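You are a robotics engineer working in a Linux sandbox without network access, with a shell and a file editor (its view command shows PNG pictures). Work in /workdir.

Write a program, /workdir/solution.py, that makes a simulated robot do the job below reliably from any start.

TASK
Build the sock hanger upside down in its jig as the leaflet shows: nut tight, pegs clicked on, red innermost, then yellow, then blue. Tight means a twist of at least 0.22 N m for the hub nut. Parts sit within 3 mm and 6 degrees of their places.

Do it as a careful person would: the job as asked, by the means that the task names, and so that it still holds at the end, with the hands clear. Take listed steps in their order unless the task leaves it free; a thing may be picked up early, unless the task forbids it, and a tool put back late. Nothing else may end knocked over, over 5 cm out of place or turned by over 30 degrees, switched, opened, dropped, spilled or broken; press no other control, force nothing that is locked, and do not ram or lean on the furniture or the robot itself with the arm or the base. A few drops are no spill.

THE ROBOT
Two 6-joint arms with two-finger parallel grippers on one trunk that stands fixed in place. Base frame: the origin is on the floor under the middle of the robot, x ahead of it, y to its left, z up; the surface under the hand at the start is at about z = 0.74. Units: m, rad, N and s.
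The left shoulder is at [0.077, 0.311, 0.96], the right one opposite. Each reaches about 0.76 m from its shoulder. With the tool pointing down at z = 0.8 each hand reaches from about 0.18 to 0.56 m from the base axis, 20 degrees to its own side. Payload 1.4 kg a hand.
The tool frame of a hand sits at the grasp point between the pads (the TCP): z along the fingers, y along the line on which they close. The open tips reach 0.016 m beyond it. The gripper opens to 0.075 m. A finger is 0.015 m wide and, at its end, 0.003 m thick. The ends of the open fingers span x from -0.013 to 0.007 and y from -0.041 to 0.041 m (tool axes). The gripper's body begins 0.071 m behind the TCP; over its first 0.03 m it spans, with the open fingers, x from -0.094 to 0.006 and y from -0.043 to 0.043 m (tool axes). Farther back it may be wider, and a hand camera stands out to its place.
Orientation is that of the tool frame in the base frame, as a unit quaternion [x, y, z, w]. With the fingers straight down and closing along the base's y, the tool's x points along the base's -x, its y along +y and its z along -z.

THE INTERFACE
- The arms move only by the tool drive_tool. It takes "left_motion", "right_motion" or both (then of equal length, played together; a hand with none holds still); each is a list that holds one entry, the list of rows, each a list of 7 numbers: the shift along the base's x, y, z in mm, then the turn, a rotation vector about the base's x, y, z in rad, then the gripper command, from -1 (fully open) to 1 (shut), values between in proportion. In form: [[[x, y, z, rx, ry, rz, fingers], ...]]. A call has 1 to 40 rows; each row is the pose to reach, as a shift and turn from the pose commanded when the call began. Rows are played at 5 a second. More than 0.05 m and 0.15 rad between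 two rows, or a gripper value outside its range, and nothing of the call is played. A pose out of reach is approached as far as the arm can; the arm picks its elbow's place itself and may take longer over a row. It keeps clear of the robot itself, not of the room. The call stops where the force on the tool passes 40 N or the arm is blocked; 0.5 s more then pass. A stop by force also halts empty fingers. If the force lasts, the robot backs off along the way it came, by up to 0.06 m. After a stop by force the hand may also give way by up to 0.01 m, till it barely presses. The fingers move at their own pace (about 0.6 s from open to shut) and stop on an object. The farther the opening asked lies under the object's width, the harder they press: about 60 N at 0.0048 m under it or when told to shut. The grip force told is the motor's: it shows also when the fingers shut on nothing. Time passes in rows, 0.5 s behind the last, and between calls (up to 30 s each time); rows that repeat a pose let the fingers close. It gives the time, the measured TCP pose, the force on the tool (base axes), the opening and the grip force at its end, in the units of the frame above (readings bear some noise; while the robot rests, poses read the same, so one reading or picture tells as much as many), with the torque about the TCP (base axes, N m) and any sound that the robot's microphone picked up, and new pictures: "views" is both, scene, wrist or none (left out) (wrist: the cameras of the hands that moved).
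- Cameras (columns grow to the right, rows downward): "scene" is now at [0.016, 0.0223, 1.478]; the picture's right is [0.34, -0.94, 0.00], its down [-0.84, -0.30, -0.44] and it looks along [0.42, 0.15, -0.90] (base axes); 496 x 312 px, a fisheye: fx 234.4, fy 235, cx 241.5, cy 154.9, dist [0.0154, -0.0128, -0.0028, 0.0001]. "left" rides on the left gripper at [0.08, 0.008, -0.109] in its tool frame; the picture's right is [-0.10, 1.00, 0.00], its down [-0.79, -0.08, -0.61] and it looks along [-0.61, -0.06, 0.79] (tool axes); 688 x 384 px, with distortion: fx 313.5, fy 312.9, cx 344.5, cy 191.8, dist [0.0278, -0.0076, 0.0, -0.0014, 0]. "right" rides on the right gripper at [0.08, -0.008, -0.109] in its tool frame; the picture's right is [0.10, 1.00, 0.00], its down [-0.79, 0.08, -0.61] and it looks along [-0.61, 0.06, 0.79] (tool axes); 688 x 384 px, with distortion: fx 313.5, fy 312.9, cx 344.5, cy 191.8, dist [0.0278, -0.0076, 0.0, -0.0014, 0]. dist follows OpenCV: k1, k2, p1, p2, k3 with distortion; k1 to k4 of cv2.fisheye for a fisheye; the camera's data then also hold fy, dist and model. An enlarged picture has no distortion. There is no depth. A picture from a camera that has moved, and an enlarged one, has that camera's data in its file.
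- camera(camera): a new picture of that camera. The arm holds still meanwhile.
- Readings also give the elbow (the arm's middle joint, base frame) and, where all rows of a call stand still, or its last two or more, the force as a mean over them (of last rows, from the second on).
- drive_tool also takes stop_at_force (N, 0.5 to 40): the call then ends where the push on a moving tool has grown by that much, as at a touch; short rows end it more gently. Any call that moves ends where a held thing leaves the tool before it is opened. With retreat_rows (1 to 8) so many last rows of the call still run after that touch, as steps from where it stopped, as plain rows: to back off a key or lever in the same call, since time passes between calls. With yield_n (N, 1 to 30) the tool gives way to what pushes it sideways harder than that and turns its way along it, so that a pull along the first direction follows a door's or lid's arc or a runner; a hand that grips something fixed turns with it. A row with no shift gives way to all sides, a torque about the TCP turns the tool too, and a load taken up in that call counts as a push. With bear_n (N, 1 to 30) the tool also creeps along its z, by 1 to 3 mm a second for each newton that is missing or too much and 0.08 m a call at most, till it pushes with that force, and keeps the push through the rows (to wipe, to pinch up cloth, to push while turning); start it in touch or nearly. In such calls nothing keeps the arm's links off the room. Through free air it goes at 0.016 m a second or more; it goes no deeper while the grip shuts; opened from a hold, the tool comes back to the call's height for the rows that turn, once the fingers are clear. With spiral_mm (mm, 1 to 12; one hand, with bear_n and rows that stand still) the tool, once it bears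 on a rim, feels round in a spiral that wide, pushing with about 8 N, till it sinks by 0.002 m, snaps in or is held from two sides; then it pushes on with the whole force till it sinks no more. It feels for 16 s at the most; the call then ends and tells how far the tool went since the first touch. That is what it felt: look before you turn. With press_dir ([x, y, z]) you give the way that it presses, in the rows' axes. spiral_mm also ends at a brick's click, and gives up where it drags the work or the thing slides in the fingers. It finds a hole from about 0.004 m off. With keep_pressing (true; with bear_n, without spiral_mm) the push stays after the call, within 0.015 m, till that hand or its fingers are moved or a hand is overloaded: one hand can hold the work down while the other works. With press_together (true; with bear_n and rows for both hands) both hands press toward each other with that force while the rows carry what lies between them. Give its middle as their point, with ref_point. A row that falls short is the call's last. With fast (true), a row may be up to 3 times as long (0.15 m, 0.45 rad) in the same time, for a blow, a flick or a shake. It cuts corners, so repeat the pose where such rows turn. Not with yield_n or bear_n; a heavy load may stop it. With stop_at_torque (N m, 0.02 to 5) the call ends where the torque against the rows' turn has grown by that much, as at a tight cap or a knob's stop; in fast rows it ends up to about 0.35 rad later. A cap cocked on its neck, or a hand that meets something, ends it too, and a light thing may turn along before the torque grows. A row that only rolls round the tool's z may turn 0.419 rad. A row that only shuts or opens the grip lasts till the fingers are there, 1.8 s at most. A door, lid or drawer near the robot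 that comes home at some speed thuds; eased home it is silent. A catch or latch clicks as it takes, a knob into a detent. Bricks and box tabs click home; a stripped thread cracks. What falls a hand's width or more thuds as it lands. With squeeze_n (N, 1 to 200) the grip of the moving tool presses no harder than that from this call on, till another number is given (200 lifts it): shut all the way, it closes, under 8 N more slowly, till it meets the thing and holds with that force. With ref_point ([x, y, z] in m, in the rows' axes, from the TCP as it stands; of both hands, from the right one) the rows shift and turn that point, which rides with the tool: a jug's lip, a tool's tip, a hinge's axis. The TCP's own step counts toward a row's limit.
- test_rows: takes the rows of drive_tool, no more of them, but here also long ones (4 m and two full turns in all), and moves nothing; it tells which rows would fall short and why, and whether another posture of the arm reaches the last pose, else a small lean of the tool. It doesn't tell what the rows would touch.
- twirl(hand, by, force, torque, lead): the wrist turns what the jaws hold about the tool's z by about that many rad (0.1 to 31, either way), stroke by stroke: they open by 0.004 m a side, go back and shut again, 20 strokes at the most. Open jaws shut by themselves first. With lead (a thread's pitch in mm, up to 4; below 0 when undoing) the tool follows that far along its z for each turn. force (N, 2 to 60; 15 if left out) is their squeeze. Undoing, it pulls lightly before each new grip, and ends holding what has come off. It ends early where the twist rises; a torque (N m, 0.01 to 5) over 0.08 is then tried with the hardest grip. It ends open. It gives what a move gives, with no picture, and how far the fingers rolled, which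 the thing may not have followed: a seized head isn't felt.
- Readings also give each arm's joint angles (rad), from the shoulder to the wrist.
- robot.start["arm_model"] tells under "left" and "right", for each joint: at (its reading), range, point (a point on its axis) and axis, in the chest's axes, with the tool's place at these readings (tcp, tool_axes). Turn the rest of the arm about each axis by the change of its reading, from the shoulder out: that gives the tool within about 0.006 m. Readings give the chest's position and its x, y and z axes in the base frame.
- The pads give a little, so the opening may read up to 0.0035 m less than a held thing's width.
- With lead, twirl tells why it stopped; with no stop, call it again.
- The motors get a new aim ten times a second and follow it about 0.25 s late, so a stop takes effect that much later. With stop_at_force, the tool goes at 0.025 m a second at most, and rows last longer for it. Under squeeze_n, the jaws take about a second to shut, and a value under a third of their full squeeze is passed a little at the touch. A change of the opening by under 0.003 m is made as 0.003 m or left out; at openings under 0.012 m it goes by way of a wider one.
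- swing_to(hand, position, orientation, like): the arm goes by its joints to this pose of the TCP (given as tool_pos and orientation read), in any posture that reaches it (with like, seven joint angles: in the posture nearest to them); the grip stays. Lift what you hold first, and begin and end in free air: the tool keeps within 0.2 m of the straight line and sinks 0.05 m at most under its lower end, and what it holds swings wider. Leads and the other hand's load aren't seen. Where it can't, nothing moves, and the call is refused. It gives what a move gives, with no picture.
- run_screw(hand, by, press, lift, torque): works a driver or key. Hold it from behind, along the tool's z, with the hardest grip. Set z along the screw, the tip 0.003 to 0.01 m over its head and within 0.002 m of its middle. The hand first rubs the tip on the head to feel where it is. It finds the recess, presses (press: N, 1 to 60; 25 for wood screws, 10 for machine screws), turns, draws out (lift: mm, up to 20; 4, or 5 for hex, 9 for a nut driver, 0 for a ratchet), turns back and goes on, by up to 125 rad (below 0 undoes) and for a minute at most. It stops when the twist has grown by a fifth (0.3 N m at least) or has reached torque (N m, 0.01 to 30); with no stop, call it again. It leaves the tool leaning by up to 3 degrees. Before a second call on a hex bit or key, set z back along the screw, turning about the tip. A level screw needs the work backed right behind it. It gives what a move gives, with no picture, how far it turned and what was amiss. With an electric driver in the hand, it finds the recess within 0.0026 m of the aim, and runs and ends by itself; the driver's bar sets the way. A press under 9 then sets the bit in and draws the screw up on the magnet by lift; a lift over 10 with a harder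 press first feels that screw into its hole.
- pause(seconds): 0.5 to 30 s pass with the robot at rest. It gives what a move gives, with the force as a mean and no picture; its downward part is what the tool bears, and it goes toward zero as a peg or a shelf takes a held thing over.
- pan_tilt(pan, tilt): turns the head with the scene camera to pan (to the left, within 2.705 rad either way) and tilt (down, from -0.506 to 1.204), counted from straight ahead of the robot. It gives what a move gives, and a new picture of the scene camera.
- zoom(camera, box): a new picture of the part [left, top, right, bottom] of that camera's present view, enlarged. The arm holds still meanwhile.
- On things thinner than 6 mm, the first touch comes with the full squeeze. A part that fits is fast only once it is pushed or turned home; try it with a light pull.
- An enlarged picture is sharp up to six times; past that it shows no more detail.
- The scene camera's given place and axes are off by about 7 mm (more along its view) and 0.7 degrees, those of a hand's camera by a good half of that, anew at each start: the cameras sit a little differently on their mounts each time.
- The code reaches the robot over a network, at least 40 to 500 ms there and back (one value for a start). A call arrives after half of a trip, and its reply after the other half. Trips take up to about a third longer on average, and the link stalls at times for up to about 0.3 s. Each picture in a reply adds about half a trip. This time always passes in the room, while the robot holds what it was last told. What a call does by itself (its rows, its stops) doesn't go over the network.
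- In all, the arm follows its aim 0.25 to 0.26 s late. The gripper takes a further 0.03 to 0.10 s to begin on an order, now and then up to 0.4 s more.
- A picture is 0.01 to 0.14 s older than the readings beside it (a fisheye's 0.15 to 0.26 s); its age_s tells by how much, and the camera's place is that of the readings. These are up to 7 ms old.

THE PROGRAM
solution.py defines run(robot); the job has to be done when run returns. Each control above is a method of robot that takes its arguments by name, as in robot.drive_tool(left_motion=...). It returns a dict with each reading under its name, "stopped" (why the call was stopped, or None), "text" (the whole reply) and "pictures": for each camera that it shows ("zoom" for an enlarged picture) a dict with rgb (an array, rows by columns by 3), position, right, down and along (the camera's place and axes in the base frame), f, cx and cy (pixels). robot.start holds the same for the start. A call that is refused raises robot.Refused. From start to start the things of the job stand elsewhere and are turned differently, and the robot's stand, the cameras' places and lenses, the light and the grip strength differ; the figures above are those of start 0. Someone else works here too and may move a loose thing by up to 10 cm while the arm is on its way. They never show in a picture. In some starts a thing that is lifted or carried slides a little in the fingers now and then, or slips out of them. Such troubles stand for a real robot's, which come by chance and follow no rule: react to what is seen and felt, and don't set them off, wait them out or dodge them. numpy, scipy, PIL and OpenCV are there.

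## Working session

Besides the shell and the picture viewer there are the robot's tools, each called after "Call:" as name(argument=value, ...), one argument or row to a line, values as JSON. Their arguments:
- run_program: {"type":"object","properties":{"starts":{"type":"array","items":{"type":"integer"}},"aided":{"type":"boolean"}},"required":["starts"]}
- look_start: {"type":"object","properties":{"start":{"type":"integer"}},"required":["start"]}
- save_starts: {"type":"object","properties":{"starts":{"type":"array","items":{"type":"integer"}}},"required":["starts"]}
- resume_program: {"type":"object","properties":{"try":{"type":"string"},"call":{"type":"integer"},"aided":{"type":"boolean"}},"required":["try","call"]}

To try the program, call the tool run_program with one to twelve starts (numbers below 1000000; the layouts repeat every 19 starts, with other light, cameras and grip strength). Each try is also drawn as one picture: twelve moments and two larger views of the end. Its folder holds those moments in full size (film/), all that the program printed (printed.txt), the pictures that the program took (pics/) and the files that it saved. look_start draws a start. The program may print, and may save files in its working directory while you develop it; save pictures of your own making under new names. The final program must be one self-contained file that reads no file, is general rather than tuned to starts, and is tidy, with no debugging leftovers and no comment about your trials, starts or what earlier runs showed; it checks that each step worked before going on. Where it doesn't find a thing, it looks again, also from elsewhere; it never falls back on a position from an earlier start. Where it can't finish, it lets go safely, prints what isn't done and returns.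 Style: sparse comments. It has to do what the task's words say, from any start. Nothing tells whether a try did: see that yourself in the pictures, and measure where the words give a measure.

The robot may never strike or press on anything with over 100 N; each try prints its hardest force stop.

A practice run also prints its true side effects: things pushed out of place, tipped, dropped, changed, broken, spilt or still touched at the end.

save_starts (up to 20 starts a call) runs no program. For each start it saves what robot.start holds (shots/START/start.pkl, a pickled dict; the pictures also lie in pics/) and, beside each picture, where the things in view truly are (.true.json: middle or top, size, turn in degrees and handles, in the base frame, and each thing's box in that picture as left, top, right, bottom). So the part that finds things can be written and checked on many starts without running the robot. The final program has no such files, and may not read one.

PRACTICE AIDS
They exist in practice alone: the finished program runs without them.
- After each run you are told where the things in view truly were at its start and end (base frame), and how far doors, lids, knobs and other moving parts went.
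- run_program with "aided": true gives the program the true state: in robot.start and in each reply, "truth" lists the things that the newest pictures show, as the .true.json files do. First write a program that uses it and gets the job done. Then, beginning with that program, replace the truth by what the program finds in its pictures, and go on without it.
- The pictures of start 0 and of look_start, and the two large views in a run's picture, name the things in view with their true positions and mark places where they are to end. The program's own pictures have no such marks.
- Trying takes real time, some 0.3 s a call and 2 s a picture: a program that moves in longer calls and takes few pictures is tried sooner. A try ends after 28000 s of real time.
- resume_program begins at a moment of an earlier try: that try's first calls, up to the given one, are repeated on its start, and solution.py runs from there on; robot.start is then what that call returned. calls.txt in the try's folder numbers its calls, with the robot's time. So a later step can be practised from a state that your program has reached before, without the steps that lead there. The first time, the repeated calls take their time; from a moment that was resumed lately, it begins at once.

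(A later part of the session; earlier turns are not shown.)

```bash
cd /workdir && cat src/b_parts.py src/c_fit.py src/e_find.py
```

```text
# ---------------------------------------------------------------- the parts (in mm, z up from their feet)

def jig_model():
    solids = [box(-175, 175, -15.9, 15.9, 0, 9), box(-15.9, 15.9, -175, 175, 0, 9), box(-38, 38, -30, 30, 0, 9)]
    for q in (0, 2):
        cheek = prism([(4.15, 9), (30, 9), (30, 78), (6.5, 78), (4.15, 74.8)], 0, -38, 38)
        solids += [spun(s, q) for s in (cheek, box(28.9, 38, -4.15, 4.15, 9, 74.8), box(-11.6, 11.6, 20.1, 30, 78, 83))]
    rail = np.array([(8.1, 86.5), (13.85, 86.5), (13.85, 95), (10.35, 95), (8.1, 90.9)])
    for q in range(4):
        solids.append(spun(box(150.4, 170, -13.85, 13.85, 9, 86.5), q))
        solids += [spun(prism(rail * [s, 1], 0, 150.4, 170), q) for s in (1, -1)]
    return Model(solids, step=3)


def hook_model():
    b = np.arange(12) * np.pi / 6
    rings = [np.c_[(24 + 3.45 * np.cos(b)) * np.sin(t), 3.45 * np.sin(b), -36 + (24 + 3.45 * np.cos(b)) * np.cos(t)]
             for t in np.linspace(0.41, 5.23, 14)]
    bend = np.vstack([rings[0], np.c_[np.zeros(12), 3.45 * np.sin(b), -11.8 + 3.45 * np.cos(b)]])
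    solids = [box(-13.6, 13.6, -13.6, 13.6, 0, 4.8), lathe([(4, 4.8), (4, 32), (3, 33)], n=16),
              lathe([(3.45, 0), (3.45, -14.3)], n=16), bend] + [np.vstack(rings[i:i + 2]) for i in range(13)]
    return Model(solids, step=2)


def hub_model():
    def sector(w, z):
        a = np.linspace(np.arcsin(w / 32), np.arccos(w / 32), 7)
        return np.r_[np.c_[32 * np.cos(a), 32 * np.sin(a), np.full(7, z)], [[w, w, z]]]

    solids = [lathe([(32, 0), (32, 4)], n=48), lathe([(8.6, 4), (8.6, 15.1)])]
    for q in range(4):
        solids.append(spun(np.vstack([sector(7.6, 4), sector(7.6, 13), sector(8.95, 15.1)]), q))
        solids.append(spun(lathe([(3, 4), (3, 13.1), (2.1, 14)], HUB_PIN, 0, 12), q))
    return Model(solids, [(circle(4.55, 15.1), UP)], step=2)


def arm_model():
    solids = [box(-80, 80, -7, 7, 0, 12)] + [lathe([(2.95, 12), (2.95, 20.2), (2.2, 21)], x, 0, 12) for x in STUDS]
    return Model(solids, [(circle(3.45, 12, ARM_HOLE, 0, 16), UP)], step=2)


def nut_model():
    solids = [lathe([(29, 0), (29, 3)], n=48), lathe([(16, 3), (16, 20)], n=32)]
    return Model(solids, [(circle(4.2, 20), UP)], step=2)


def peg_model():
    solids = [lathe([(6.9, 0), (6.9, 12.3)], n=16), box(-1.5, 1.5, -2.8, 2.8, 12.3, 44.2)]
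    for q in (0, 2):
        solids.append(spun(prism([(9.5, 16.8), (12.3, 16.8), (7.3, 44.2), (1.3, 44.2)], 1, -5.9, 5.9), q))
        solids.append(spun(prism([(0, 44.2), (7.3, 44.2), (6.35, 66), (3.95, 74.1), (0, 69.8)], 1, -5.9, 5.9), q))
    solids.append(lathe([(3.25, -6.35), (3.25, 6.35)], n=12)[:, [0, 2, 1]] + [0, 0, 43.3])
    return Model([s * 1.008 for s in solids], step=2)


def finger_model(side):
    levels = [(16, 5.9, -4.7, 0, 2.8), (4.3, 6, -15.2, 0, 4.8), (-11, 6.1, -29, 0.8, 7.5), (-25, 6, -41.6, 1.7, 13.2),
              (-39.7, 6, -56.3, 1.6, 19.4), (-51, 6.2, -89.4, 2.1, 23.8), (-60.4, 3.2, -91.7, 2.5, 25.1)]
    cuts = [box(back, front, side * inner, side * outer, z, z)[::2] for z, front, back, inner, outer in levels]
    return Model([np.vstack(cuts[k:k + 2]) for k in range(len(cuts) - 1)], step=2, dark=True)


STUDS, ARM_HOLE, HUB_PIN = (-20, 25, 70), -68, 22
JIG, HOOK, HUB, ARM, NUT, PEG = jig_model(), hook_model(), hub_model(), arm_model(), nut_model(), peg_model()
RACK = Model([box(-41.8, 41.8, -65.8, 65.8, 0, 14)], step=3)
RACK_PLACES = [shift(x * 22.5 * MM, y * 44 * MM, 14 * MM) for x in (-1, 1) for y in (-1, 0, 1)]
FINGERS = {1: finger_model(1), -1: finger_model(-1)}
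PALM = Model([box(-94, 7, -45, 45, -85, -60), lathe([(31, -85), (31, -175)], -44, 0, 12),
              box(-94, -70, -20, 20, -103, -85)], step=8)


# ---------------------------------------------------------------- fitting models to pictures

def spread(*sd):
    """A covariance from standard deviations in mm (x, y, z) and degrees (about x, y, z)."""
    return np.diag((np.array(sd, float) * np.repeat([MM, DEG], 3)) ** 2)


def adjoint(T):
    R, (x, y, z) = T[:3, :3], T[:3, 3]
    return np.block([[R, np.array([[0, -z, y], [z, 0, -x], [-y, x, 0]]) @ R], [np.zeros((3, 3)), R]])


def moved_spread(cov, T):
    """The covariance of a pose error, restated from the frame T into its parent frame."""
    A = adjoint(T)
    return A @ cov @ A.T


EXACT = spread(*[0.01] * 6)


class Body:
    """Models that move as one. Without cov it is fixed; a riding body is placed in the camera's frame."""

    def __init__(self, parts, T, cov=None, rides=False, weight=1.0):
        self.parts = parts if isinstance(parts, list) else [(parts, np.eye(4))]
        self.T, self.prior, self.cov, self.rides, self.weight = T, T, cov, rides, weight
        self.match = self.seen = 0.0

    def in_camera(self, camera):
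        return self.T if self.rides else inv(camera) @ self.T


def unhidden(X, placed):
    """Which points (camera frame) no model hides."""
    free = np.ones(len(X), bool)
    ray, far = unit(X), np.linalg.norm(X, axis=1)
    for model, T in placed:
        c = apply(T, model.centre)
        near = free & (np.linalg.norm(np.cross(ray, c), axis=1) < model.radius) & (far > ray @ c - model.radius)
        if near.any():
            back = inv(T)
            free[near] = ~model.hides(back[:3, 3], apply(back, X[near]))
    return free


def edge_points(picture, camera, bodies):
    """For each body the edge points in view: place and tangent in its own frame, and length."""
    placed = [(m, b.in_camera(camera) @ T) for b in bodies for m, T in b.parts]
    found = []
    for b in bodies:
        rows = [np.zeros((0, 7))]
        for m, T in b.parts if b.weight else ():
            M = b.in_camera(camera) @ T
            i = m.outline(inv(M)[:3, 3])
            X = apply(M, m.X[i])
            i = i[(X[:, 2] > 0.03) & picture.holds(picture.project(X), 3)]
            i = i[unhidden(apply(M, m.X[i]), placed)]
            rows.append(np.c_[apply(T, m.X[i]), m.tangent[i] @ T[:3, :3].T, m.length[i]])
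        found.append(np.vstack(rows))
    return found


def project_edges(picture, M, rows):
    X = apply(M, rows[:, :3])
    uv = picture.project(X)
    along = (picture.project(X + 1e-4 * rows[:, 3:6] @ M[:3, :3].T) - uv) / 1e-4
    weight = np.minimum(1.5, np.linalg.norm(along, axis=1) * rows[:, 6] / 6)
    return X, uv, unit(along)[:, ::-1] * [-1, 1], weight


def fit(pictures, camera, camera_cov, bodies, reaches=(10, 7, 5, 4, 3, 3), expected=None):
    """Moves the camera and the free bodies so that their edges meet those in the pictures."""
    free = [b for b in bodies if b.cov is not None]
    start = [camera if expected is None else expected] + [b.prior for b in free]
    prior = block_diag(*[np.linalg.inv(c) for c in [camera_cov] + [b.cov for b in free]])
    n = len(prior)
    for k, reach in enumerate(reaches):
        if k % 3 == 0:
            points = [edge_points(p, camera, bodies) for p in pictures]
        rows = [np.zeros((0, n + 4))]
        for picture, per_body in zip(pictures, points):
            px = max(3, int(reach * min(1, picture.f[0] / 600) ** 0.7))
            for j, (b, edges) in enumerate(zip(bodies, per_body)):
                if not len(edges):
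                    continue
                M = b.in_camera(camera)
                X, uv, normal, length = project_edges(picture, M, edges)
                offset, sure = picture.nearest_edges(uv, normal, px)
                G = np.stack([((picture.project(X + 1e-5 * e) - uv) * normal).sum(1) for e in np.eye(3)], 1) / 1e-5
                J = np.zeros((len(X), n))
                if not b.rides:
                    J[:, :6] = -np.c_[G, np.cross(X, G)]
                if b.cov is not None:
                    at, G = 6 + 6 * free.index(b), G @ M[:3, :3]
                    J[:, at:at + 6] = np.c_[G, np.cross(edges[:, :3], G)]
                rows.append(np.c_[J, offset, sure, length * picture.holds(uv, 2), np.full(len(X), j)])
        rows = np.vstack(rows)
        J, (offset, sure, length, owner) = rows[:, :n], rows[:, n:].T
        weight = sure * length * np.array([b.weight for b in bodies])[owner.astype(int)] / 2.5
        back = np.concatenate([untwist(inv(T) @ T0) for T, T0 in zip([camera] + [b.T for b in free], start)])
        x = np.zeros(n)
        for scale in reach * np.array([0.5, 0.35, 0.25, 0.2, 0.2]):
            w = weight / (1 + ((offset - J @ x) / scale) ** 2) ** 1.5
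            info = (J.T * w) @ J + prior
            x = np.linalg.solve(info, (J.T * w) @ offset + prior @ back)
        camera = camera @ twist(x[:6])
        for i, b in enumerate(free):
            b.T = b.T @ twist(x[6 + 6 * i:12 + 6 * i])
    cov = np.linalg.inv(info)
    good = sure * length * np.exp(-((offset - J @ x) / 1.3) ** 2)
    for j, b in enumerate(bodies):
        b.seen = length[owner == j].sum()
        b.match = good[owner == j].sum() / max(b.seen, 1)
    for i, b in enumerate(free):
        b.post = cov[6 + 6 * i:12 + 6 * i, 6 + 6 * i:12 + 6 * i]
    return camera, cov[:6, :6]


def slide(picture, camera, bodies, targets, span):
    """The turn of the camera that best lays the targets' edges on the picture's, within span pixels."""
    found = [project_edges(picture, b.in_camera(camera), e)
             for b, e in zip(bodies, edge_points(picture, camera, bodies)) if b in targets and len(e)]
    if not found:
        return np.eye(4)
    _, uv, normal, weight = (np.concatenate(c) for c in zip(*found))
    maps = np.pad(picture.oriented(), ((0, 0), (span + 2, span + 2), (span + 2, span + 2)), constant_values=0.15)
    way = np.round(np.arctan2(normal[:, 1], normal[:, 0]) / np.pi * 8).astype(int) % 8
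    score = np.zeros((2 * span + 1,) * 2, np.float32)
    for (u, v), k, w in zip(np.round(uv).astype(int) + 2, way, weight):
        score += w * maps[k, v:v + 2 * span + 1, u:u + 2 * span + 1]
    grid = np.arange(-span, span + 1) / span
    score = cv2.GaussianBlur(score, (0, 0), 1.5) * (1 - 0.1 * (grid[:, None] ** 2 + grid ** 2))
    step = np.array(cv2.minMaxLoc(score)[3]) - span
    a, b = unit(picture.rays([uv.mean(0), uv.mean(0) + step]))
    return turn(*np.cross(b, a))


# ---------------------------------------------------------------- finding things on the table

TABLE = 0.74
REGION = 0.10, 0.90, -0.85, 0.85
PAINTS = {'table': (0, 0), 'wood': (0.28, 0.42), 'yellow': (0.2, 1.15), 'red': (1.25, 0.15), 'blue': (-0.35, -0.45),
          'teal': (-0.45, 0.04)}
PEG_COLOURS = ['red', 'yellow', 'blue']
ON_TABLE = spread(15, 15, 0.3, 0.2, 0.2, 10)
ALONE = np.eye(4)


def resting(model, x=0., y=0.):
    """The part, tipped so many degrees, with its middle over the origin and its lowest point at z = 0."""
    R = turn(x=x * DEG) @ turn(y=y * DEG)
    corners = apply(R, model.corners)
    return pose(-np.r_[(corners.min(0) + corners.max(0))[:2] / 2, corners[:, 2].min()]) @ R


class Kind:
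    """A sort of thing: its shape and paints, and the ways it can lie, each with the yaw after which it repeats."""

    def __init__(self, name, model, paints, rests, extras=()):
        self.name, self.model, self.paints = name, model, paints
        self.rests = [(resting(model, x, y), period * DEG) for x, y, period in rests]
        self.parts = [(model, ALONE)] + list(extras)


KINDS = {k.name: k for k in [
    Kind('jig', JIG, ['wood'], [(0, 0, 180)]),
    Kind('rack', RACK, ['wood'] + PEG_COLOURS, [(0, 0, 180)], [(PEG, T) for T in RACK_PLACES]),
    Kind('hook', HOOK, ['teal'], [(-80, 0, 360), (80, 0, 360)]),
    Kind('hub', HUB, ['teal'], [(0, 0, 90), (180, 0, 90)]),
    Kind('nut', NUT, ['teal'], [(0, 0, 1), (180, 0, 1)]),
    Kind('arm', ARM, ['white'], [(0, 0, 360), (90, 0, 360), (-90, 0, 360)]),
    *[Kind(c + ' peg', PEG, [c], [(0, 0, 180), (90, 0, 360)]) for c in PEG_COLOURS]]}
PARTS = {'hook': 1, 'hub': 1, 'arm': 4, 'nut': 1, 'red peg': 4, 'yellow peg': 4, 'blue peg': 4}


def from_above(pictures, camera, size=1.25 * MM):
    """One picture, as if looking straight down, out of several that were taken from one spot."""
    x0, x1, y0, y1 = REGION
    rows, columns = np.mgrid[:int((x1 - x0) / size), :int((y1 - y0) / size)]
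    ground = np.c_[x1 - rows.ravel() * size, y1 - columns.ravel() * size, np.full(rows.size, TABLE)]
    X = apply(inv(camera), ground)
    rgb, depth = np.zeros((*rows.shape, 3), np.uint8), np.zeros(rows.shape)
    for p in pictures:
        uv = p.project(X).reshape(*rows.shape, 2)
        inside = np.minimum(uv, [p.w - 1, p.h - 1] - uv).min(2) * (X[:, 2] > 0.6 * np.linalg.norm(X, axis=1) - 0.2).reshape(rows.shape)
        better = inside > depth
        rgb[better], depth[better] = p.sample(p.rgb, uv)[better], inside[better]
    x, y, z = camera[:3, 3]
    view = Picture(dict(rgb=rgb, position=(x, y, z), right=(0, -1, 0), down=(-1, 0, 0), along=(0, 0, -1),
                        f=(z - TABLE) / size, cx=(y1 - y) / size, cy=(x1 - x) / size))
    view.covered = depth > 0
    view.middle = (np.abs(ground[:, :2] - [0.42, 0]) < [0.2, 0.62]).all(1).reshape(rows.shape)
    return view


def paint_map(picture, middle):
    """The paint of each pixel, as masks by name, judged against the colour of the table's middle."""
    tone = np.log(picture.soft + 8)
    tone = tone - np.median(tone[middle & (picture.rgb.max(2) > 50)], axis=0)
    hue = tone[..., :2] - tone[..., 1:]
    nearest = np.argmin([((hue - p) ** 2).sum(2) for p in PAINTS.values()], axis=0)
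    masks = {name: nearest == k for k, name in enumerate(PAINTS)}
    grey, neutral = tone.mean(2), np.abs(hue - 0.06).max(2) < 0.15
    behind = cv2.medianBlur(np.clip(160 + 80 * grey, 0, 255).astype(np.uint8), 61) / 80 - 2
    masks['pale'] = neutral & (grey > 0.35)
    masks['white'] = neutral & (grey > np.minimum(behind, 0.25) + 0.27)
    masks['table'] &= ~masks['pale'] & (np.abs(hue).max(2) < 0.1) & (grey > -0.55)
    return masks


def shadow(picture, camera, parts, T, corner=(0, 0), shape=None, scale=1.0):
    """The pixels that the parts cover, in the picture or in a window of it."""
    mask = np.zeros(shape or (picture.h, picture.w), np.uint8)
    for model, offset in parts:
        X = apply(inv(camera) @ T @ offset, model.corners)
        uv, k = np.clip((picture.project(X) - corner) * 8 * scale, -1e5, 1e5).astype(np.int32), 0
        for solid in model.solids:
            if X[k:k + len(solid), 2].min() > 0.01:
                cv2.fillConvexPoly(mask, cv2.convexHull(uv[k:k + len(solid)]), 1, shift=3)
            k += len(solid)
    return mask


def grown(mask, pixels):
    return cv2.dilate(mask.astype(np.uint8), cv2.getStructuringElement(cv2.MORPH_ELLIPSE, (2 * pixels + 1,) * 2))


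def square(side):
    return np.ones((side, side), np.uint8)


def largest(mask):
    count, labels = cv2.connectedComponents(mask)
    return (labels == 1 + np.bincount(labels.ravel(), minlength=count + 1)[1:].argmax()).astype(np.uint8)


def filled(mask):
    return cv2.fillConvexPoly(np.zeros_like(mask), cv2.convexHull(cv2.findNonZero(mask)), 1) if mask.any() else mask


def hole_darkness(picture, camera, T):
    """How much darker an arm is at its hole than at the same spot near its other end."""
    grey = picture.tone.mean(2)
    at = [picture.project(apply(inv(camera) @ T, circle(1.5, 12, x, 0, 6) * MM)) for x in (ARM_HOLE, -ARM_HOLE - 4)]
    hole, plain = (picture.sample(grey, uv[None]).mean() for uv in at)
    return plain - hole


class Survey:
    """A view from above, and what has been made out in it."""

    def __init__(self, pictures, camera, known=()):
        self.view = view = from_above(pictures, camera)
        self.camera = view.told
        self.masks = paint_map(view, view.middle)
        self.bare = largest(cv2.morphologyEx(self.masks['table'].astype(np.uint8), cv2.MORPH_OPEN, square(5)))
        self.top = filled(self.bare | self.masks['table'] & view.middle)
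        self.taken = ~view.covered
        self.bodies = []
        for parts, T in known:
            self.explain(parts, T)

    def register(self, jig):
        """Corrects the camera by the jig, a body; returns the correction."""
        before = self.camera
        self.camera = fit([self.view], before, spread(7, 7, 9, 0.7, 0.7, 0.7), [jig] + self.bodies)[0]
        return self.camera @ inv(before)

    def explain(self, parts, T):
        self.taken |= grown(shadow(self.view, self.camera, parts, T), 2) > 0
        self.bodies.append(Body(parts, T, weight=0))

    def ground(self, uv, height=0.0):
        rays = self.view.rays(uv) @ self.camera[:3, :3].T
        return self.camera[:3, 3] + rays * (TABLE + height - self.camera[2, 3]) / rays[:, 2:]

    def board(self):
        """The two ends of the leaflet's foot, or None."""
        sheet = largest(cv2.morphologyEx(self.masks['pale'].astype(np.uint8), cv2.MORPH_CLOSE, square(7)) & self.top)
        if sheet.sum() < 4000:
            return None
        sheet = largest(cv2.morphologyEx(filled(sheet) & ~self.bare, cv2.MORPH_OPEN, square(29)))
        if sheet.sum() < 4000:
            return None
        self.taken |= (grown(filled(sheet), 3) > 0) & ~self.paint(KINDS['rack'])
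        corners = self.ground(np.argwhere(sheet)[:, ::-1])
        return np.array([corners[np.argmin(corners[:, 0] - side * 0.5 * corners[:, 1])] for side in (1, -1)])

    def paint(self, kind):
        return np.any([self.masks[p] for p in kind.paints], axis=0)

    def seeds(self, kind, radius):
        """Pixels around which enough of the kind's paint is left unexplained."""
        free = (self.paint(kind) & ~self.taken & (grown(self.top, 25) > 0)).astype(np.uint8)
        area = self.outline(kind, flat(0.45, 0, TABLE, 0) @ kind.rests[0][0])[1].sum()
        count, labels, stats, centres = cv2.connectedComponentsWithStats(cv2.morphologyEx(free, cv2.MORPH_CLOSE, square(5)))
        found = []
        for k in 1 + np.argsort(-stats[1:, cv2.CC_STAT_AREA])[:8]:
            if stats[k, cv2.CC_STAT_AREA] > 0.25 * area:
                found.append(centres[k])
                pixels = np.argwhere(labels == k)[:, ::-1].astype(np.float32)
                if np.linalg.norm(pixels - centres[k], axis=1).max() > 1.35 * radius + 5 and len(pixels) > 1.2 * area:
                    parts = min(6, 2 + int(len(pixels) / area))
                    found += list(cv2.kmeans(pixels, parts, None, (cv2.TERM_CRITERIA_MAX_ITER, 10, 0), 1, cv2.KMEANS_PP_CENTERS)[2])
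        return [tuple(int(v) for v in seed) for seed in found]

    def outline(self, kind, T, *window):
        """Masks of what the thing covers and of where its paint must show: of an arm, only the top is bright."""
        whole = shadow(self.view, self.camera, kind.parts, T, *window)
        if kind.model is not ARM:
            return whole, whole
        return whole, whole & shadow(self.view, self.camera, kind.parts, shift(z=0.012) @ T, *window)

    def guesses(self, kind, seed, radius, rest, period):
        """Poses near the seed whose outline is filled with the kind's paint, best first."""
        value = np.where(self.paint(kind), 1, -1).astype(np.float32)
        value[self.taken] = 0
        k = 2 if radius > 55 else 1
        half, span = (int(1.25 * radius) + 35) // k, (radius // 2 + 10) // k
        value = cv2.getRectSubPix(cv2.blur(value, (2 * k - 1,) * 2), (2 * k * (half + span) + 1,) * 2, seed)[::k, ::k]
        spot, found = self.ground([seed], 0.015)[0], []
        for yaw in np.arange(0, period - 1e-6, min(6 * DEG, 0.006 / kind.model.radius)):
            T = flat(spot[0], spot[1], TABLE, yaw) @ rest
            whole, inside = self.outline(kind, T, np.array(seed) - k * half, (2 * half + 1,) * 2, 1 / k)
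            around = grown(whole, 1 + 4 // k) - grown(whole, 1)
            template = (inside / inside.sum() - around / around.sum()).astype(np.float32) / 2
            _, score, _, at = cv2.minMaxLoc(cv2.matchTemplate(value, template, cv2.TM_CCORR))
            step = np.diff(self.ground([seed, seed + k * (np.array(at) - span)], 0.015), axis=0)[0]
            found.append((score, pose(step) @ T))
        return sorted(found, key=lambda g: -g[0])

    def rate(self, kind, T):
        """Fits the kind near T; returns how well paint and edges agree, and the pose."""
        rest = inv(flat(*T[:2, 3], TABLE, 0)) @ T
        body = Body([(m, rest @ offset) for m, offset in kind.parts], T @ inv(rest), ON_TABLE)
        near = [b for b in self.bodies if np.linalg.norm(b.T[:2, 3] - T[:2, 3]) < 0.35]
        reaches = (12, 9, 6, 4, 3, 3) if kind.model is JIG else (7, 5, 4, 3, 3)
        fit([self.view], self.camera, EXACT, [body] + near, reaches)
        T = body.T @ rest
        whole, inside = self.outline(kind, T)
        around, paint = (grown(whole, 5) - grown(whole, 2) > 0) & ~self.taken, self.paint(kind)
        core = cv2.erode(inside, square(3)) > 0
        shown = core & ~self.taken
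        if shown.sum() <= 0.35 * core.sum():
            return 0, T
        rim = (grown(whole, 1) - whole).sum() / 6
        edges = 0.65 + 0.5 * np.tanh((body.match - 0.35) * body.seen / rim)
        score = (paint[shown].mean() - paint[around].sum() / max(1, around.sum())) * edges
        if kind.model is ARM and lean_of(T) < 0.3:
            score += 0.3 * np.clip(hole_darkness(self.view, self.camera, T), -0.5, 0.5)
        return score, T

    def confirms(self, kind, T):
        score, seen = self.rate(kind, T)
        log(f'  confirm {kind.name} {score:.2f}', mmdeg(untwist(inv(T) @ seen)))  # DEBUG
        there = score > 0.55 and np.linalg.norm(apply(T, kind.model.corners) - apply(seen, kind.model.corners), axis=1).mean() < 8 * MM
        if there:
            self.explain(kind.parts, seen)
        return there

    def edge_score(self, kind, T):
        body = Body(kind.parts, T)
        edges = edge_points(self.view, self.camera, [body])[0]
        if not len(edges):
            return 0
        _, uv, normal, weight = project_edges(self.view, body.in_camera(self.camera), edges)
        way = np.round(np.arctan2(normal[:, 1], normal[:, 0]) / np.pi * 8).astype(int) % 8
        u, v = np.round(uv).astype(int).T
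        maps = self.view.oriented()
        return max(maps[way, v + j, u + i] @ weight for i in (-2, 0, 2) for j in (-2, 0, 2)) / weight.sum()

    def find(self, wanted):
        """Looks for so many things of each kind; returns (kind, pose) pairs."""
        wanted, options, found = {kind: n for kind, n in wanted.items() if n > 0}, [], []
        for kind in wanted:
            radius = int(kind.model.radius * self.view.f[0] / (self.camera[2, 3] - TABLE))
            for seed in self.seeds(kind, radius):
                for k, (rest, period) in enumerate(kind.rests):
                    guesses = self.guesses(kind, seed, radius, rest, period)[:12]
                    guesses = [(s + self.edge_score(kind, T), T) for s, T in guesses if s > max(0.4, guesses[0][0] - 0.15)]
                    tried = []
                    for _, T in sorted(guesses, key=lambda g: -g[0]):
                        if len(tried) < 2 and all(np.linalg.norm(rotvec(inv(T) @ U)) > 15 * DEG for U in tried):
                            tried.append(T)
                    if tried and kind.model is ARM:
                        tried[1:] = [tried[0] @ inv(rest) @ turn(z=np.pi) @ rest]
                    for T in tried:
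                        score, T = self.rate(kind, T)
                        options.append((score - 0.04 * (k > 0), T, kind))
        self.options = options  # DEBUG
        for score, T, kind in sorted(options, key=lambda o: -o[0]):
            inside = shadow(self.view, self.camera, kind.parts, T) > 0
            if wanted[kind] and score > 0.5 and self.taken[inside].mean() < 0.6:
                wanted[kind] -= 1
                found.append((kind, T))
                log(f'  found {kind.name} {T[:2, 3] / MM} yaw {yaw_of(T) / DEG:.0f} lean {lean_of(T) / DEG:.0f} score {score:.2f}')  # DEBUG
                self.explain(kind.parts, T)
        return found

    def peg_colour(self, T):
        """The paint of the peg that stands at T, or None."""
        top = apply(inv(self.camera) @ T, box(-3, 3, -3, 3, 55, 68) * MM)
        u, v = np.round(self.view.project(top)).astype(int).T
        votes = [self.masks[c][v, u].mean() for c in PEG_COLOURS]
        return PEG_COLOURS[np.argmax(votes)] if max(votes) > 0.5 else None
```

```bash
cd /workdir && cat src/f_plan.py src/g_cell.py
```

```text
# ---------------------------------------------------------------- keeping clear

CELL = 2 * MM
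MAP_CORNER, MAP_SHAPE = np.array([-0.1, -0.9]), (550, 900)
SNUG, CLOSE, WIDE = 2.5 * MM, 8 * MM, 17 * MM
TRUNK = [s * MM for s in (box(-90, 155, -420, 420, 700, 872), box(-90, 95, -80, 80, 700, 1600),
                          box(-90, 115, 245, 355, 700, 1010), box(-90, 115, -355, -245, 700, 1010))]
CRUISE = 0.11


def skin(solids, spacing):
    """Points spread over the surfaces of convex solids."""
    points = []
    for solid in solids:
        for a, b, c in solid[ConvexHull(solid).simplices]:
            n = 1 + int(2 * max(np.linalg.norm(b - a), np.linalg.norm(c - a), np.linalg.norm(c - b)) / spacing)
            u, v = np.array([(i, j) for i in range(n + 1) for j in range(n + 1 - i)]).T / n
            points.append(a + np.outer(u, b - a) + np.outer(v, c - a))
    points = np.vstack([np.vstack(solids)] + points)
    return points[np.unique(np.round(points / spacing), axis=0, return_index=True)[1]]


FINGER_SKIN = {s: skin(m.solids, 5 * MM) for s, m in FINGERS.items()}
PALM_SKIN = skin(PALM.solids + [s * MM for s in (box(66, 96, -22, 22, -126, -94), box(0, 80, -14, 14, -140, -112),
                                                 lathe([(42, -140), (42, -215)], -44, 0, 12))], 14 * MM)


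def hand_skin(opening):
    return np.vstack([FINGER_SKIN[s] + [0, s * opening / 2, 0] for s in (1, -1)] + [PALM_SKIN])


def raise_heights(heights, solid):
    planes = ConvexHull(solid).equations
    low = np.clip(((solid.min(0)[:2] - MAP_CORNER) / CELL).astype(int), 0, MAP_SHAPE)
    high = np.clip(((solid.max(0)[:2] - MAP_CORNER) / CELL).astype(int) + 2, 0, MAP_SHAPE)
    window = heights[low[0]:high[0], low[1]:high[1]]
    cells = (np.moveaxis(np.indices(window.shape), 0, 2) + low) * CELL + MAP_CORNER
    nz = np.where(np.abs(planes[:, 2]) < 1e-4, 1e-4, planes[:, 2])
    z = -(cells @ planes[:, :2].T + planes[:, 3] - 0.5 * CELL * np.hypot(planes[:, 0], planes[:, 1])) / nz
    top, bottom = z[..., nz > 0].min(2), z[..., nz < 0].max(2)
    np.maximum(window, np.where(top > bottom, np.minimum(top, solid[:, 2].max()), 0), out=window)


class Room:
    """The height of whatever stands at each spot of the table."""

    def __init__(self, solids):
        heights = np.full(MAP_SHAPE, TABLE)
        for solid in solids:
            raise_heights(heights, solid)
        self.maps = {}
        for margin, over in ((SNUG, 0.8 * MM), (CLOSE, CLOSE), (WIDE, 1.3 * WIDE)):
            disc = cv2.getStructuringElement(cv2.MORPH_ELLIPSE, (2 * int(round(margin / CELL)) + 1,) * 2)
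            self.maps[margin] = cv2.dilate(heights.astype(np.float32), disc) + over

    def depth(self, points, margin):
        """How far the points would have to rise to keep the margin."""
        i, j = np.clip(((points[:, :2] - MAP_CORNER) / CELL + 0.5).astype(int), 0, np.array(MAP_SHAPE) - 1).T
        return (self.maps[margin][i, j] - points[:, 2]).max()

    def route(self, hand, goal, points):
        """Joint way points to the goal on which the points, riding on the tool, stay clear; or None."""
        start = hand.q
        fixed = inv(hand.chain.forward(goal + hand.bent(goal))[0]) @ inv(twist(hand.x[hand.BASE])) @ hand.tool(goal)
        base, bend = twist(hand.x[hand.BASE]), hand.bent(goal)
        spots = [hand.tool(q)[:2, 3] for q in (start, goal)]

        def clear(q, floor, near):
            T = base @ hand.chain.forward(q + bend)[0] @ fixed
            X = apply(T, points)
            ends = min(np.linalg.norm((q - e) * JOINT_LEVERS) for e in (start, goal))
            aside = min(np.linalg.norm(T[:2, 3] - spot) for spot in spots)
            return (X[:, 2].min() > TABLE + min(floor, 1.5 * (aside - 0.04))
                    and self.depth(X, WIDE if ends > 3.5 * near else CLOSE if ends > near else SNUG) < 0)

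        def passable(path, *care):
            for a, b in zip(path, path[1:]):
                n = 2 + int(np.linalg.norm((b - a) * JOINT_LEVERS) / 0.008)
                if not all(clear(q, *care) for q in a + np.outer(rng.permutation(n) + 0.5, b - a) / n):
                    return False
            return True

        lifts, rng = (0, 0.03, 0.06, 0.1, 0.15, 0.22), np.random.default_rng(1)
        ups, downs = ([hand.raised(q, lift) for lift in lifts] for q in (start, goal))
        paths = [[start, up, down, goal] for up, down in product(ups, downs)]
        for _ in range(300):
            via = hand.raised(start + (goal - start) * rng.uniform(0.2, 0.8) + rng.normal(0, 0.2, 6), rng.uniform(0, 0.2))
            if hand.chain.slack(via) > 0.01:
                paths.append([start, ups[rng.integers(4)], via, downs[rng.integers(4)], goal])
        paths.sort(key=lambda p: np.linalg.norm(np.diff(p, axis=0) * JOINT_LEVERS, axis=1).sum() + 0.1 * len(p))
        cares = (CRUISE, 0.015), (CRUISE, 0.04), (0, 0.04), (0, 0.1)
        return next((p[1:] for care in cares for p in paths if passable(p, *care)), None)


# ---------------------------------------------------------------- ways to hold the parts

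class Grasp:
    """The tool's pose in a part's frame, the width between the pads, and how much wider they open (mm)."""

    def __init__(self, T, width, spare, cost):
        self.T, self.width, self.cost = T, width * MM, cost
        self.opening = min(FULL_OPEN, (width + spare) * MM)

    def fits(self, model):
        return all(model.distance(apply(self.T, hand_skin(w))).min() > 0.7 * MM for w in (self.width + 3 * MM, self.opening))


def fan(at, bearing, width, depth, tilts, spare=14, cost=0.0, roll=0):
    """Grasps that lean about a closing line through `at`, which lies `depth` from the tips (mm and degrees)."""
    frame = pose(np.array(at) * MM) @ turn(x=roll * DEG) @ turn(z=(bearing - 90) * DEG)
    return [Grasp(frame @ turn(y=np.pi + tilt * DEG) @ shift(z=(depth - 16) * MM), width, spare, cost + (tilt / 50) ** 2)
            for tilt in tilts]


TILTS = np.arange(-60, 61, 7.5)
ARM_SPOTS = (-38, 0), (-10, 0.2), (20, 0.6), (45, 1.0)
GRASPS = {
    HOOK: [g for a, side in product(np.arange(-60, 61, 15), (0, 180))
           for g in fan((0, 0, 21), a + side, 8, 6, np.arange(-90, 91, 7.5), spare=16, cost=(a * DEG) ** 2)],
    HUB: fan((0, 0, 10), 45, 64, 4.5, TILTS),
    NUT: fan((0, 0, 13.5), 0, 32, 6, TILTS, spare=18),
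    ARM: [g for (x, cost), side in product(ARM_SPOTS, (90, -90)) for g in fan((x, 0, 8), side, 14, 3, TILTS, cost=cost)],
    PEG: fan((0, 0, 55), 0, 14, 8, TILTS) + fan((0, 0, 56), 90, 12, 8, TILTS, cost=0.3)}
GRASPS = {model: [g for g in grasps if g.fits(model)] for model, grasps in GRASPS.items()}
# These only serve to lay a part down elsewhere.
MAKESHIFTS = {
    ARM: [g for x, side, roll in product((-45, 0, 45), (90, -90), (-15, 15))
          for g in fan((x, 0, 9.5), side, 14, 2, TILTS[::2], spare=12, cost=1 + abs(x) / 50, roll=roll)]
    + [g for x, side, roll in product((-42, 2, 47), (90, -90), (-90, 90))
       for g in fan((x, np.sign(roll) * -2, 6), side, 12, 3, TILTS[::2], cost=abs(x) / 50, roll=roll)]}
SYMMETRY = {HOOK: 1, HUB: 4, NUT: 24, ARM: 1, PEG: 2}
SKINS = {model: skin(model.solids, 4 * MM) for model in GRASPS}


def alike(model, T):
    return [T @ turn(z=-2 * np.pi * k / SYMMETRY[model]) for k in range(SYMMETRY[model])]


def station(hand, room, T, grasp, model, rise=0.03, slack=0.06):
    """Whether the hand can work with the part at T: returns a cost and the height of a clear approach, or None."""
    tool = T @ grasp.T
    if tool[2, 2] > -0.3:
        return None
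    empty = hand_skin(grasp.opening)
    q = hand.solve(tool, slack=slack) if room.depth(apply(tool, empty), SNUG) < (0 if slack else 1.5 * MM) else None
    if q is None:
        return None
    loaded = np.vstack([apply(tool, empty), apply(T, SKINS[model])])
    height = max(rise, room.depth(loaded, CLOSE) + 0.012)
    above = hand.solve(shift(z=height) @ tool, q, slack=slack / 2) if height < 0.14 else None
    if above is None:
        return None
    left = min(hand.chain.slack(q), hand.chain.slack(above) + 0.03)
    upper = apply(tool, empty[empty[:, 2] < -0.02])
    tight = room.depth(upper, CLOSE) > 0, room.depth(upper, WIDE) > 0
    return 0.12 / (left + 0.05) + 0.8 * tight[0] + 0.2 * tight[1], height


# ---------------------------------------------------------------- the work cell

class Thing:
    def __init__(self, kind, T, rack=None):
        self.kind, self.model, self.name = kind, kind.model, kind.name
        self.T, self.rack = T, rack
        self.fixed = kind.name == 'jig'
        self.grasp = self.in_hand = self.doubt = None

    def solids(self):
        return [apply(self.T, s) for s in self.model.solids]


def looking(eye, target, roll):
    along = unit(target - eye)
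    right = unit(np.cross(UP, along))
    return pose(eye, np.c_[right, np.cross(along, right), along]) @ turn(z=roll)


class Cell:
    def __init__(self, robot):
        self.robot = robot
        self.hands = [Hand(robot, side) for side in ('left', 'right')]
        self.things, self.jig, self.board = [], None, []
        self.scene_fix, self.active = np.eye(4), None

    def named(self, name, fixed):
        return [t for t in self.things if t.name == name and t.fixed == fixed]

    def missing(self):
        return {KINDS[name]: n - sum(t.name == name for t in self.things) for name, n in PARTS.items()}

    def room(self, *without):
        return Room([s for t in self.things if t not in without for s in t.solids()] + self.board + TRUNK)

    def scene_view(self):
        whole = Picture(self.robot.pan_tilt(pan=0.0, tilt=1.05)['pictures']['scene'])
        pictures = []
        for y in (0.55, 0.18, -0.18, -0.55):
            centre = whole.project(apply(inv(whole.told), [0.47, y, TABLE]))[0]
            centre = np.clip(centre, 70, [whole.w - 70, whole.h - 70]).astype(int).tolist()
            corners = [centre[0] - 70, centre[1] - 70, centre[0] + 70, centre[1] + 70]
            pictures.append(Picture(self.robot.zoom(camera='scene', box=corners)['pictures']['zoom']))
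        return Survey(pictures, self.scene_fix @ pictures[0].told)

    def first_survey(self):
        survey = self.scene_view()
        foot = survey.board()
        found = survey.find({KINDS['jig']: 1})
        if not found:
            raise Trouble('the jig was not found')
        jig = Body(JIG, found[0][1], spread(50, 50, 0.1, 0.05, 0.05, 10))
        survey.bodies = []
        self.scene_fix = survey.register(jig)
        survey.explain(jig.parts, jig.T)
        self.jig = Thing(KINDS['jig'], flat(*jig.T[:2, 3], TABLE, wrap(yaw_of(jig.T), np.pi)))
        self.things = [self.jig]
        if foot is not None:
            along = unit(foot[1] - foot[0])
            back = np.cross(UP, along) * np.sign(np.cross(UP, along)[0])
            ends = apply(self.scene_fix, foot + np.outer([-0.005, 0.005], along))
            self.board = [np.array([e + d * back + h * UP for e in ends
                                    for d, h in ((0, 0), (0.08, 0.33), (0.2, 0.33), (0.2, 0))])]
        self.collect(survey)

    def collect(self, survey):
        """Adds the things that are missing, as far as the survey shows them."""
        for kind, T in survey.find({KINDS['rack']: 2 - len(self.named('rack', False))}):
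            rack = Thing(kind, T)
            self.things.append(rack)
            for place in RACK_PLACES:
                colour = survey.peg_colour(T @ place)
                if colour:
                    self.things.append(Thing(KINDS[colour + ' peg'], T @ place, rack))
        self.things += [Thing(kind, T) for kind, T in survey.find(self.missing())]

    def survey_again(self):
        """Keeps the loose things that still lie where they did, and looks for the others."""
        self.use(None)
        survey = self.scene_view()
        survey.board()
        survey.register(self.structure())
        survey.explain(self.structure().parts, np.eye(4))
        for rack in self.named('rack', False):
            pegs = [t for t in self.things if t.rack is rack]
            kind = Kind('rack', RACK, rack.kind.paints, [(0, 0, 360)], [(PEG, inv(rack.T) @ t.T) for t in pegs])
            if not survey.confirms(kind, rack.T):
                for _, T in survey.find({kind: 1}):
                    for t in pegs + [rack]:
                        t.T = T @ inv(rack.T) @ t.T
        self.things = [t for t in self.things if t.fixed or t.rack or t.model is RACK or survey.confirms(t.kind, t.T)]
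        self.collect(survey)
        show_survey(survey, self.things)  # DEBUG

    def bulk(self, hand):
        """Points on the hand and its load, in the tool's frame."""
        load = [apply(hand.held.in_hand, SKINS[hand.held.model])] if hand.held else []
        return np.vstack([hand_skin(max(hand.opening, 0.01))] + load)

    def rise(self, hand, height):
        hand.follow(hand.line(shift(z=height) @ hand.tool()) or [hand.raised(hand.q, height)], 0.015)

    def go(self, hand, q):
        if q is None:
            raise Trouble('a pose is out of reach')
        room, points = self.room(), self.bulk(hand)
        if room.depth(apply(hand.tool(), points), SNUG) > 0:
            self.rise(hand, min(0.1, room.depth(apply(hand.tool(), points), CLOSE) + 0.005))
        path = room.route(hand, q, points)
        if path is None:
            raise Trouble('no clear way was found')
        if hand.follow(path, 0.045):
            raise Lost(f'the {hand.side} arm was stopped on its way')

    def use(self, hand):
        """One arm works at a time; the other waits aside."""
        if self.active not in (None, hand):
            self.go(self.active, PARKED)
        self.active = hand

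    def structure(self, *without):
        return Body([(t.model, t.T) for t in self.things if t.fixed and t not in without], np.eye(4))

    def fingers(self, hand, **options):
        return Body(hand.parts(), inv(hand.lens), rides=True, **options)

    def others(self, near, *without):
        """What may hide a part of the view."""
        return Body([(t.model, t.T) for t in self.things if not t.fixed and t not in without
                     and np.linalg.norm(t.T[:2, 3] - near[:2]) < 0.25], np.eye(4), weight=0)

    def viewpoints(self, hand, count):
        """Joint poses, unlike each other, from which the hand's camera sees the jig."""
        room, points, options = self.room(), hand_skin(FULL_OPEN), []
        target = self.jig.T[:3, 3] + 0.06 * UP
        home = np.arctan2(*(hand.chain.points[0] - target)[1::-1])
        for far, side, rise, roll in product((0.28, 0.33), (0, -0.4, 0.4, -0.8, 0.8), (0.75, 0.55, 0.95), (0, -0.3, 0.3)):
            eye = apply(pose(target) @ turn(z=home + side) @ turn(y=-rise), [far, 0, 0])
            tool = looking(eye, target, roll) @ turn(x=-0.12) @ inv(hand.lens)
            q = hand.solve(tool, slack=0.1) if room.depth(apply(tool, points), WIDE) < -0.01 else None
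            if q is not None and abs(q[4] - np.pi / 2) < 0.8:
                options.append(q)
        chosen = options[:1]
        while 0 < len(chosen) < min(count, len(options)):
            chosen.append(max(options, key=lambda q: min(np.linalg.norm(q - c) for c in chosen)))
        return chosen

    def find_fingers(self, hand):
        """Measures where the camera sits on the hand."""
        cov = moved_spread(spread(4, 4, 4, 0.4, 0.4, 0.4), hand.lens)
        for opening, zoom in ((FULL_OPEN, 1.5), (0.02, 2.0)):
            hand.set_grip(opening)
            picture = hand.picture(apply(inv(hand.lens), [0, 0, -0.005]), zoom)
            body = Body(hand.parts()[:2], inv(hand.lens), cov, rides=True)
            if opening == FULL_OPEN:
                body.T = inv(slide(picture, np.eye(4), [body], [body], 30)) @ body.T
            for _ in range(2):
                fit([picture], np.eye(4), np.eye(6), [body])
            if body.match > 0.3:
                hand.lens, cov = inv(body.T), 3 * body.post
            log('  fingers', hand.lens[:3, 3] / MM, rotvec(inv(hand.told_lens) @ hand.lens) / DEG, round(body.match, 2))  # DEBUG
            show(picture, np.eye(4), [body], 'fingers')  # DEBUG
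        hand.set_grip(FULL_OPEN)

    def sight_jig(self, hand):
        """Corrects the hand's calibration by a view of the jig."""
        picture, jig = hand.picture(), self.structure()
        bodies = [jig, self.fingers(hand, weight=0), self.others(self.jig.T[:3, 3])]
        expected, cov = hand.camera()[0], hand.camera_spread()
        rng = np.random.default_rng(0)
        for attempt in range(14):
            camera = expected @ twist(rng.multivariate_normal(np.zeros(6), cov) * min(attempt, 1.5))
            camera = camera @ slide(picture, camera, bodies, [jig], 70)
            camera = fit([picture], camera, 4 * cov, bodies, (40, 30, 22, 16, 12, 8), expected)[0]
            camera, seen_cov = fit([picture], camera, cov, bodies, (7, 5, 4, 3, 3), expected)
            if jig.match > 0.62:
                break
        log('  jig', mmdeg(untwist(inv(expected) @ camera)), round(jig.match, 2), round(jig.seen), attempt)  # DEBUG
        show(picture, camera, bodies, 'jig')  # DEBUG
        if jig.match > 0.62:
            hand.learn(camera, seen_cov)
        return jig.match > 0.62

    def calibrate(self, hand):
        good = 0
        for q in self.viewpoints(hand, 8):
            self.go(hand, q)
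            good += self.sight_jig(hand)
            if good == 4:
                break
        if good < 2:
            raise Trouble(f'the {hand.side} hand could not make out the jig')
```

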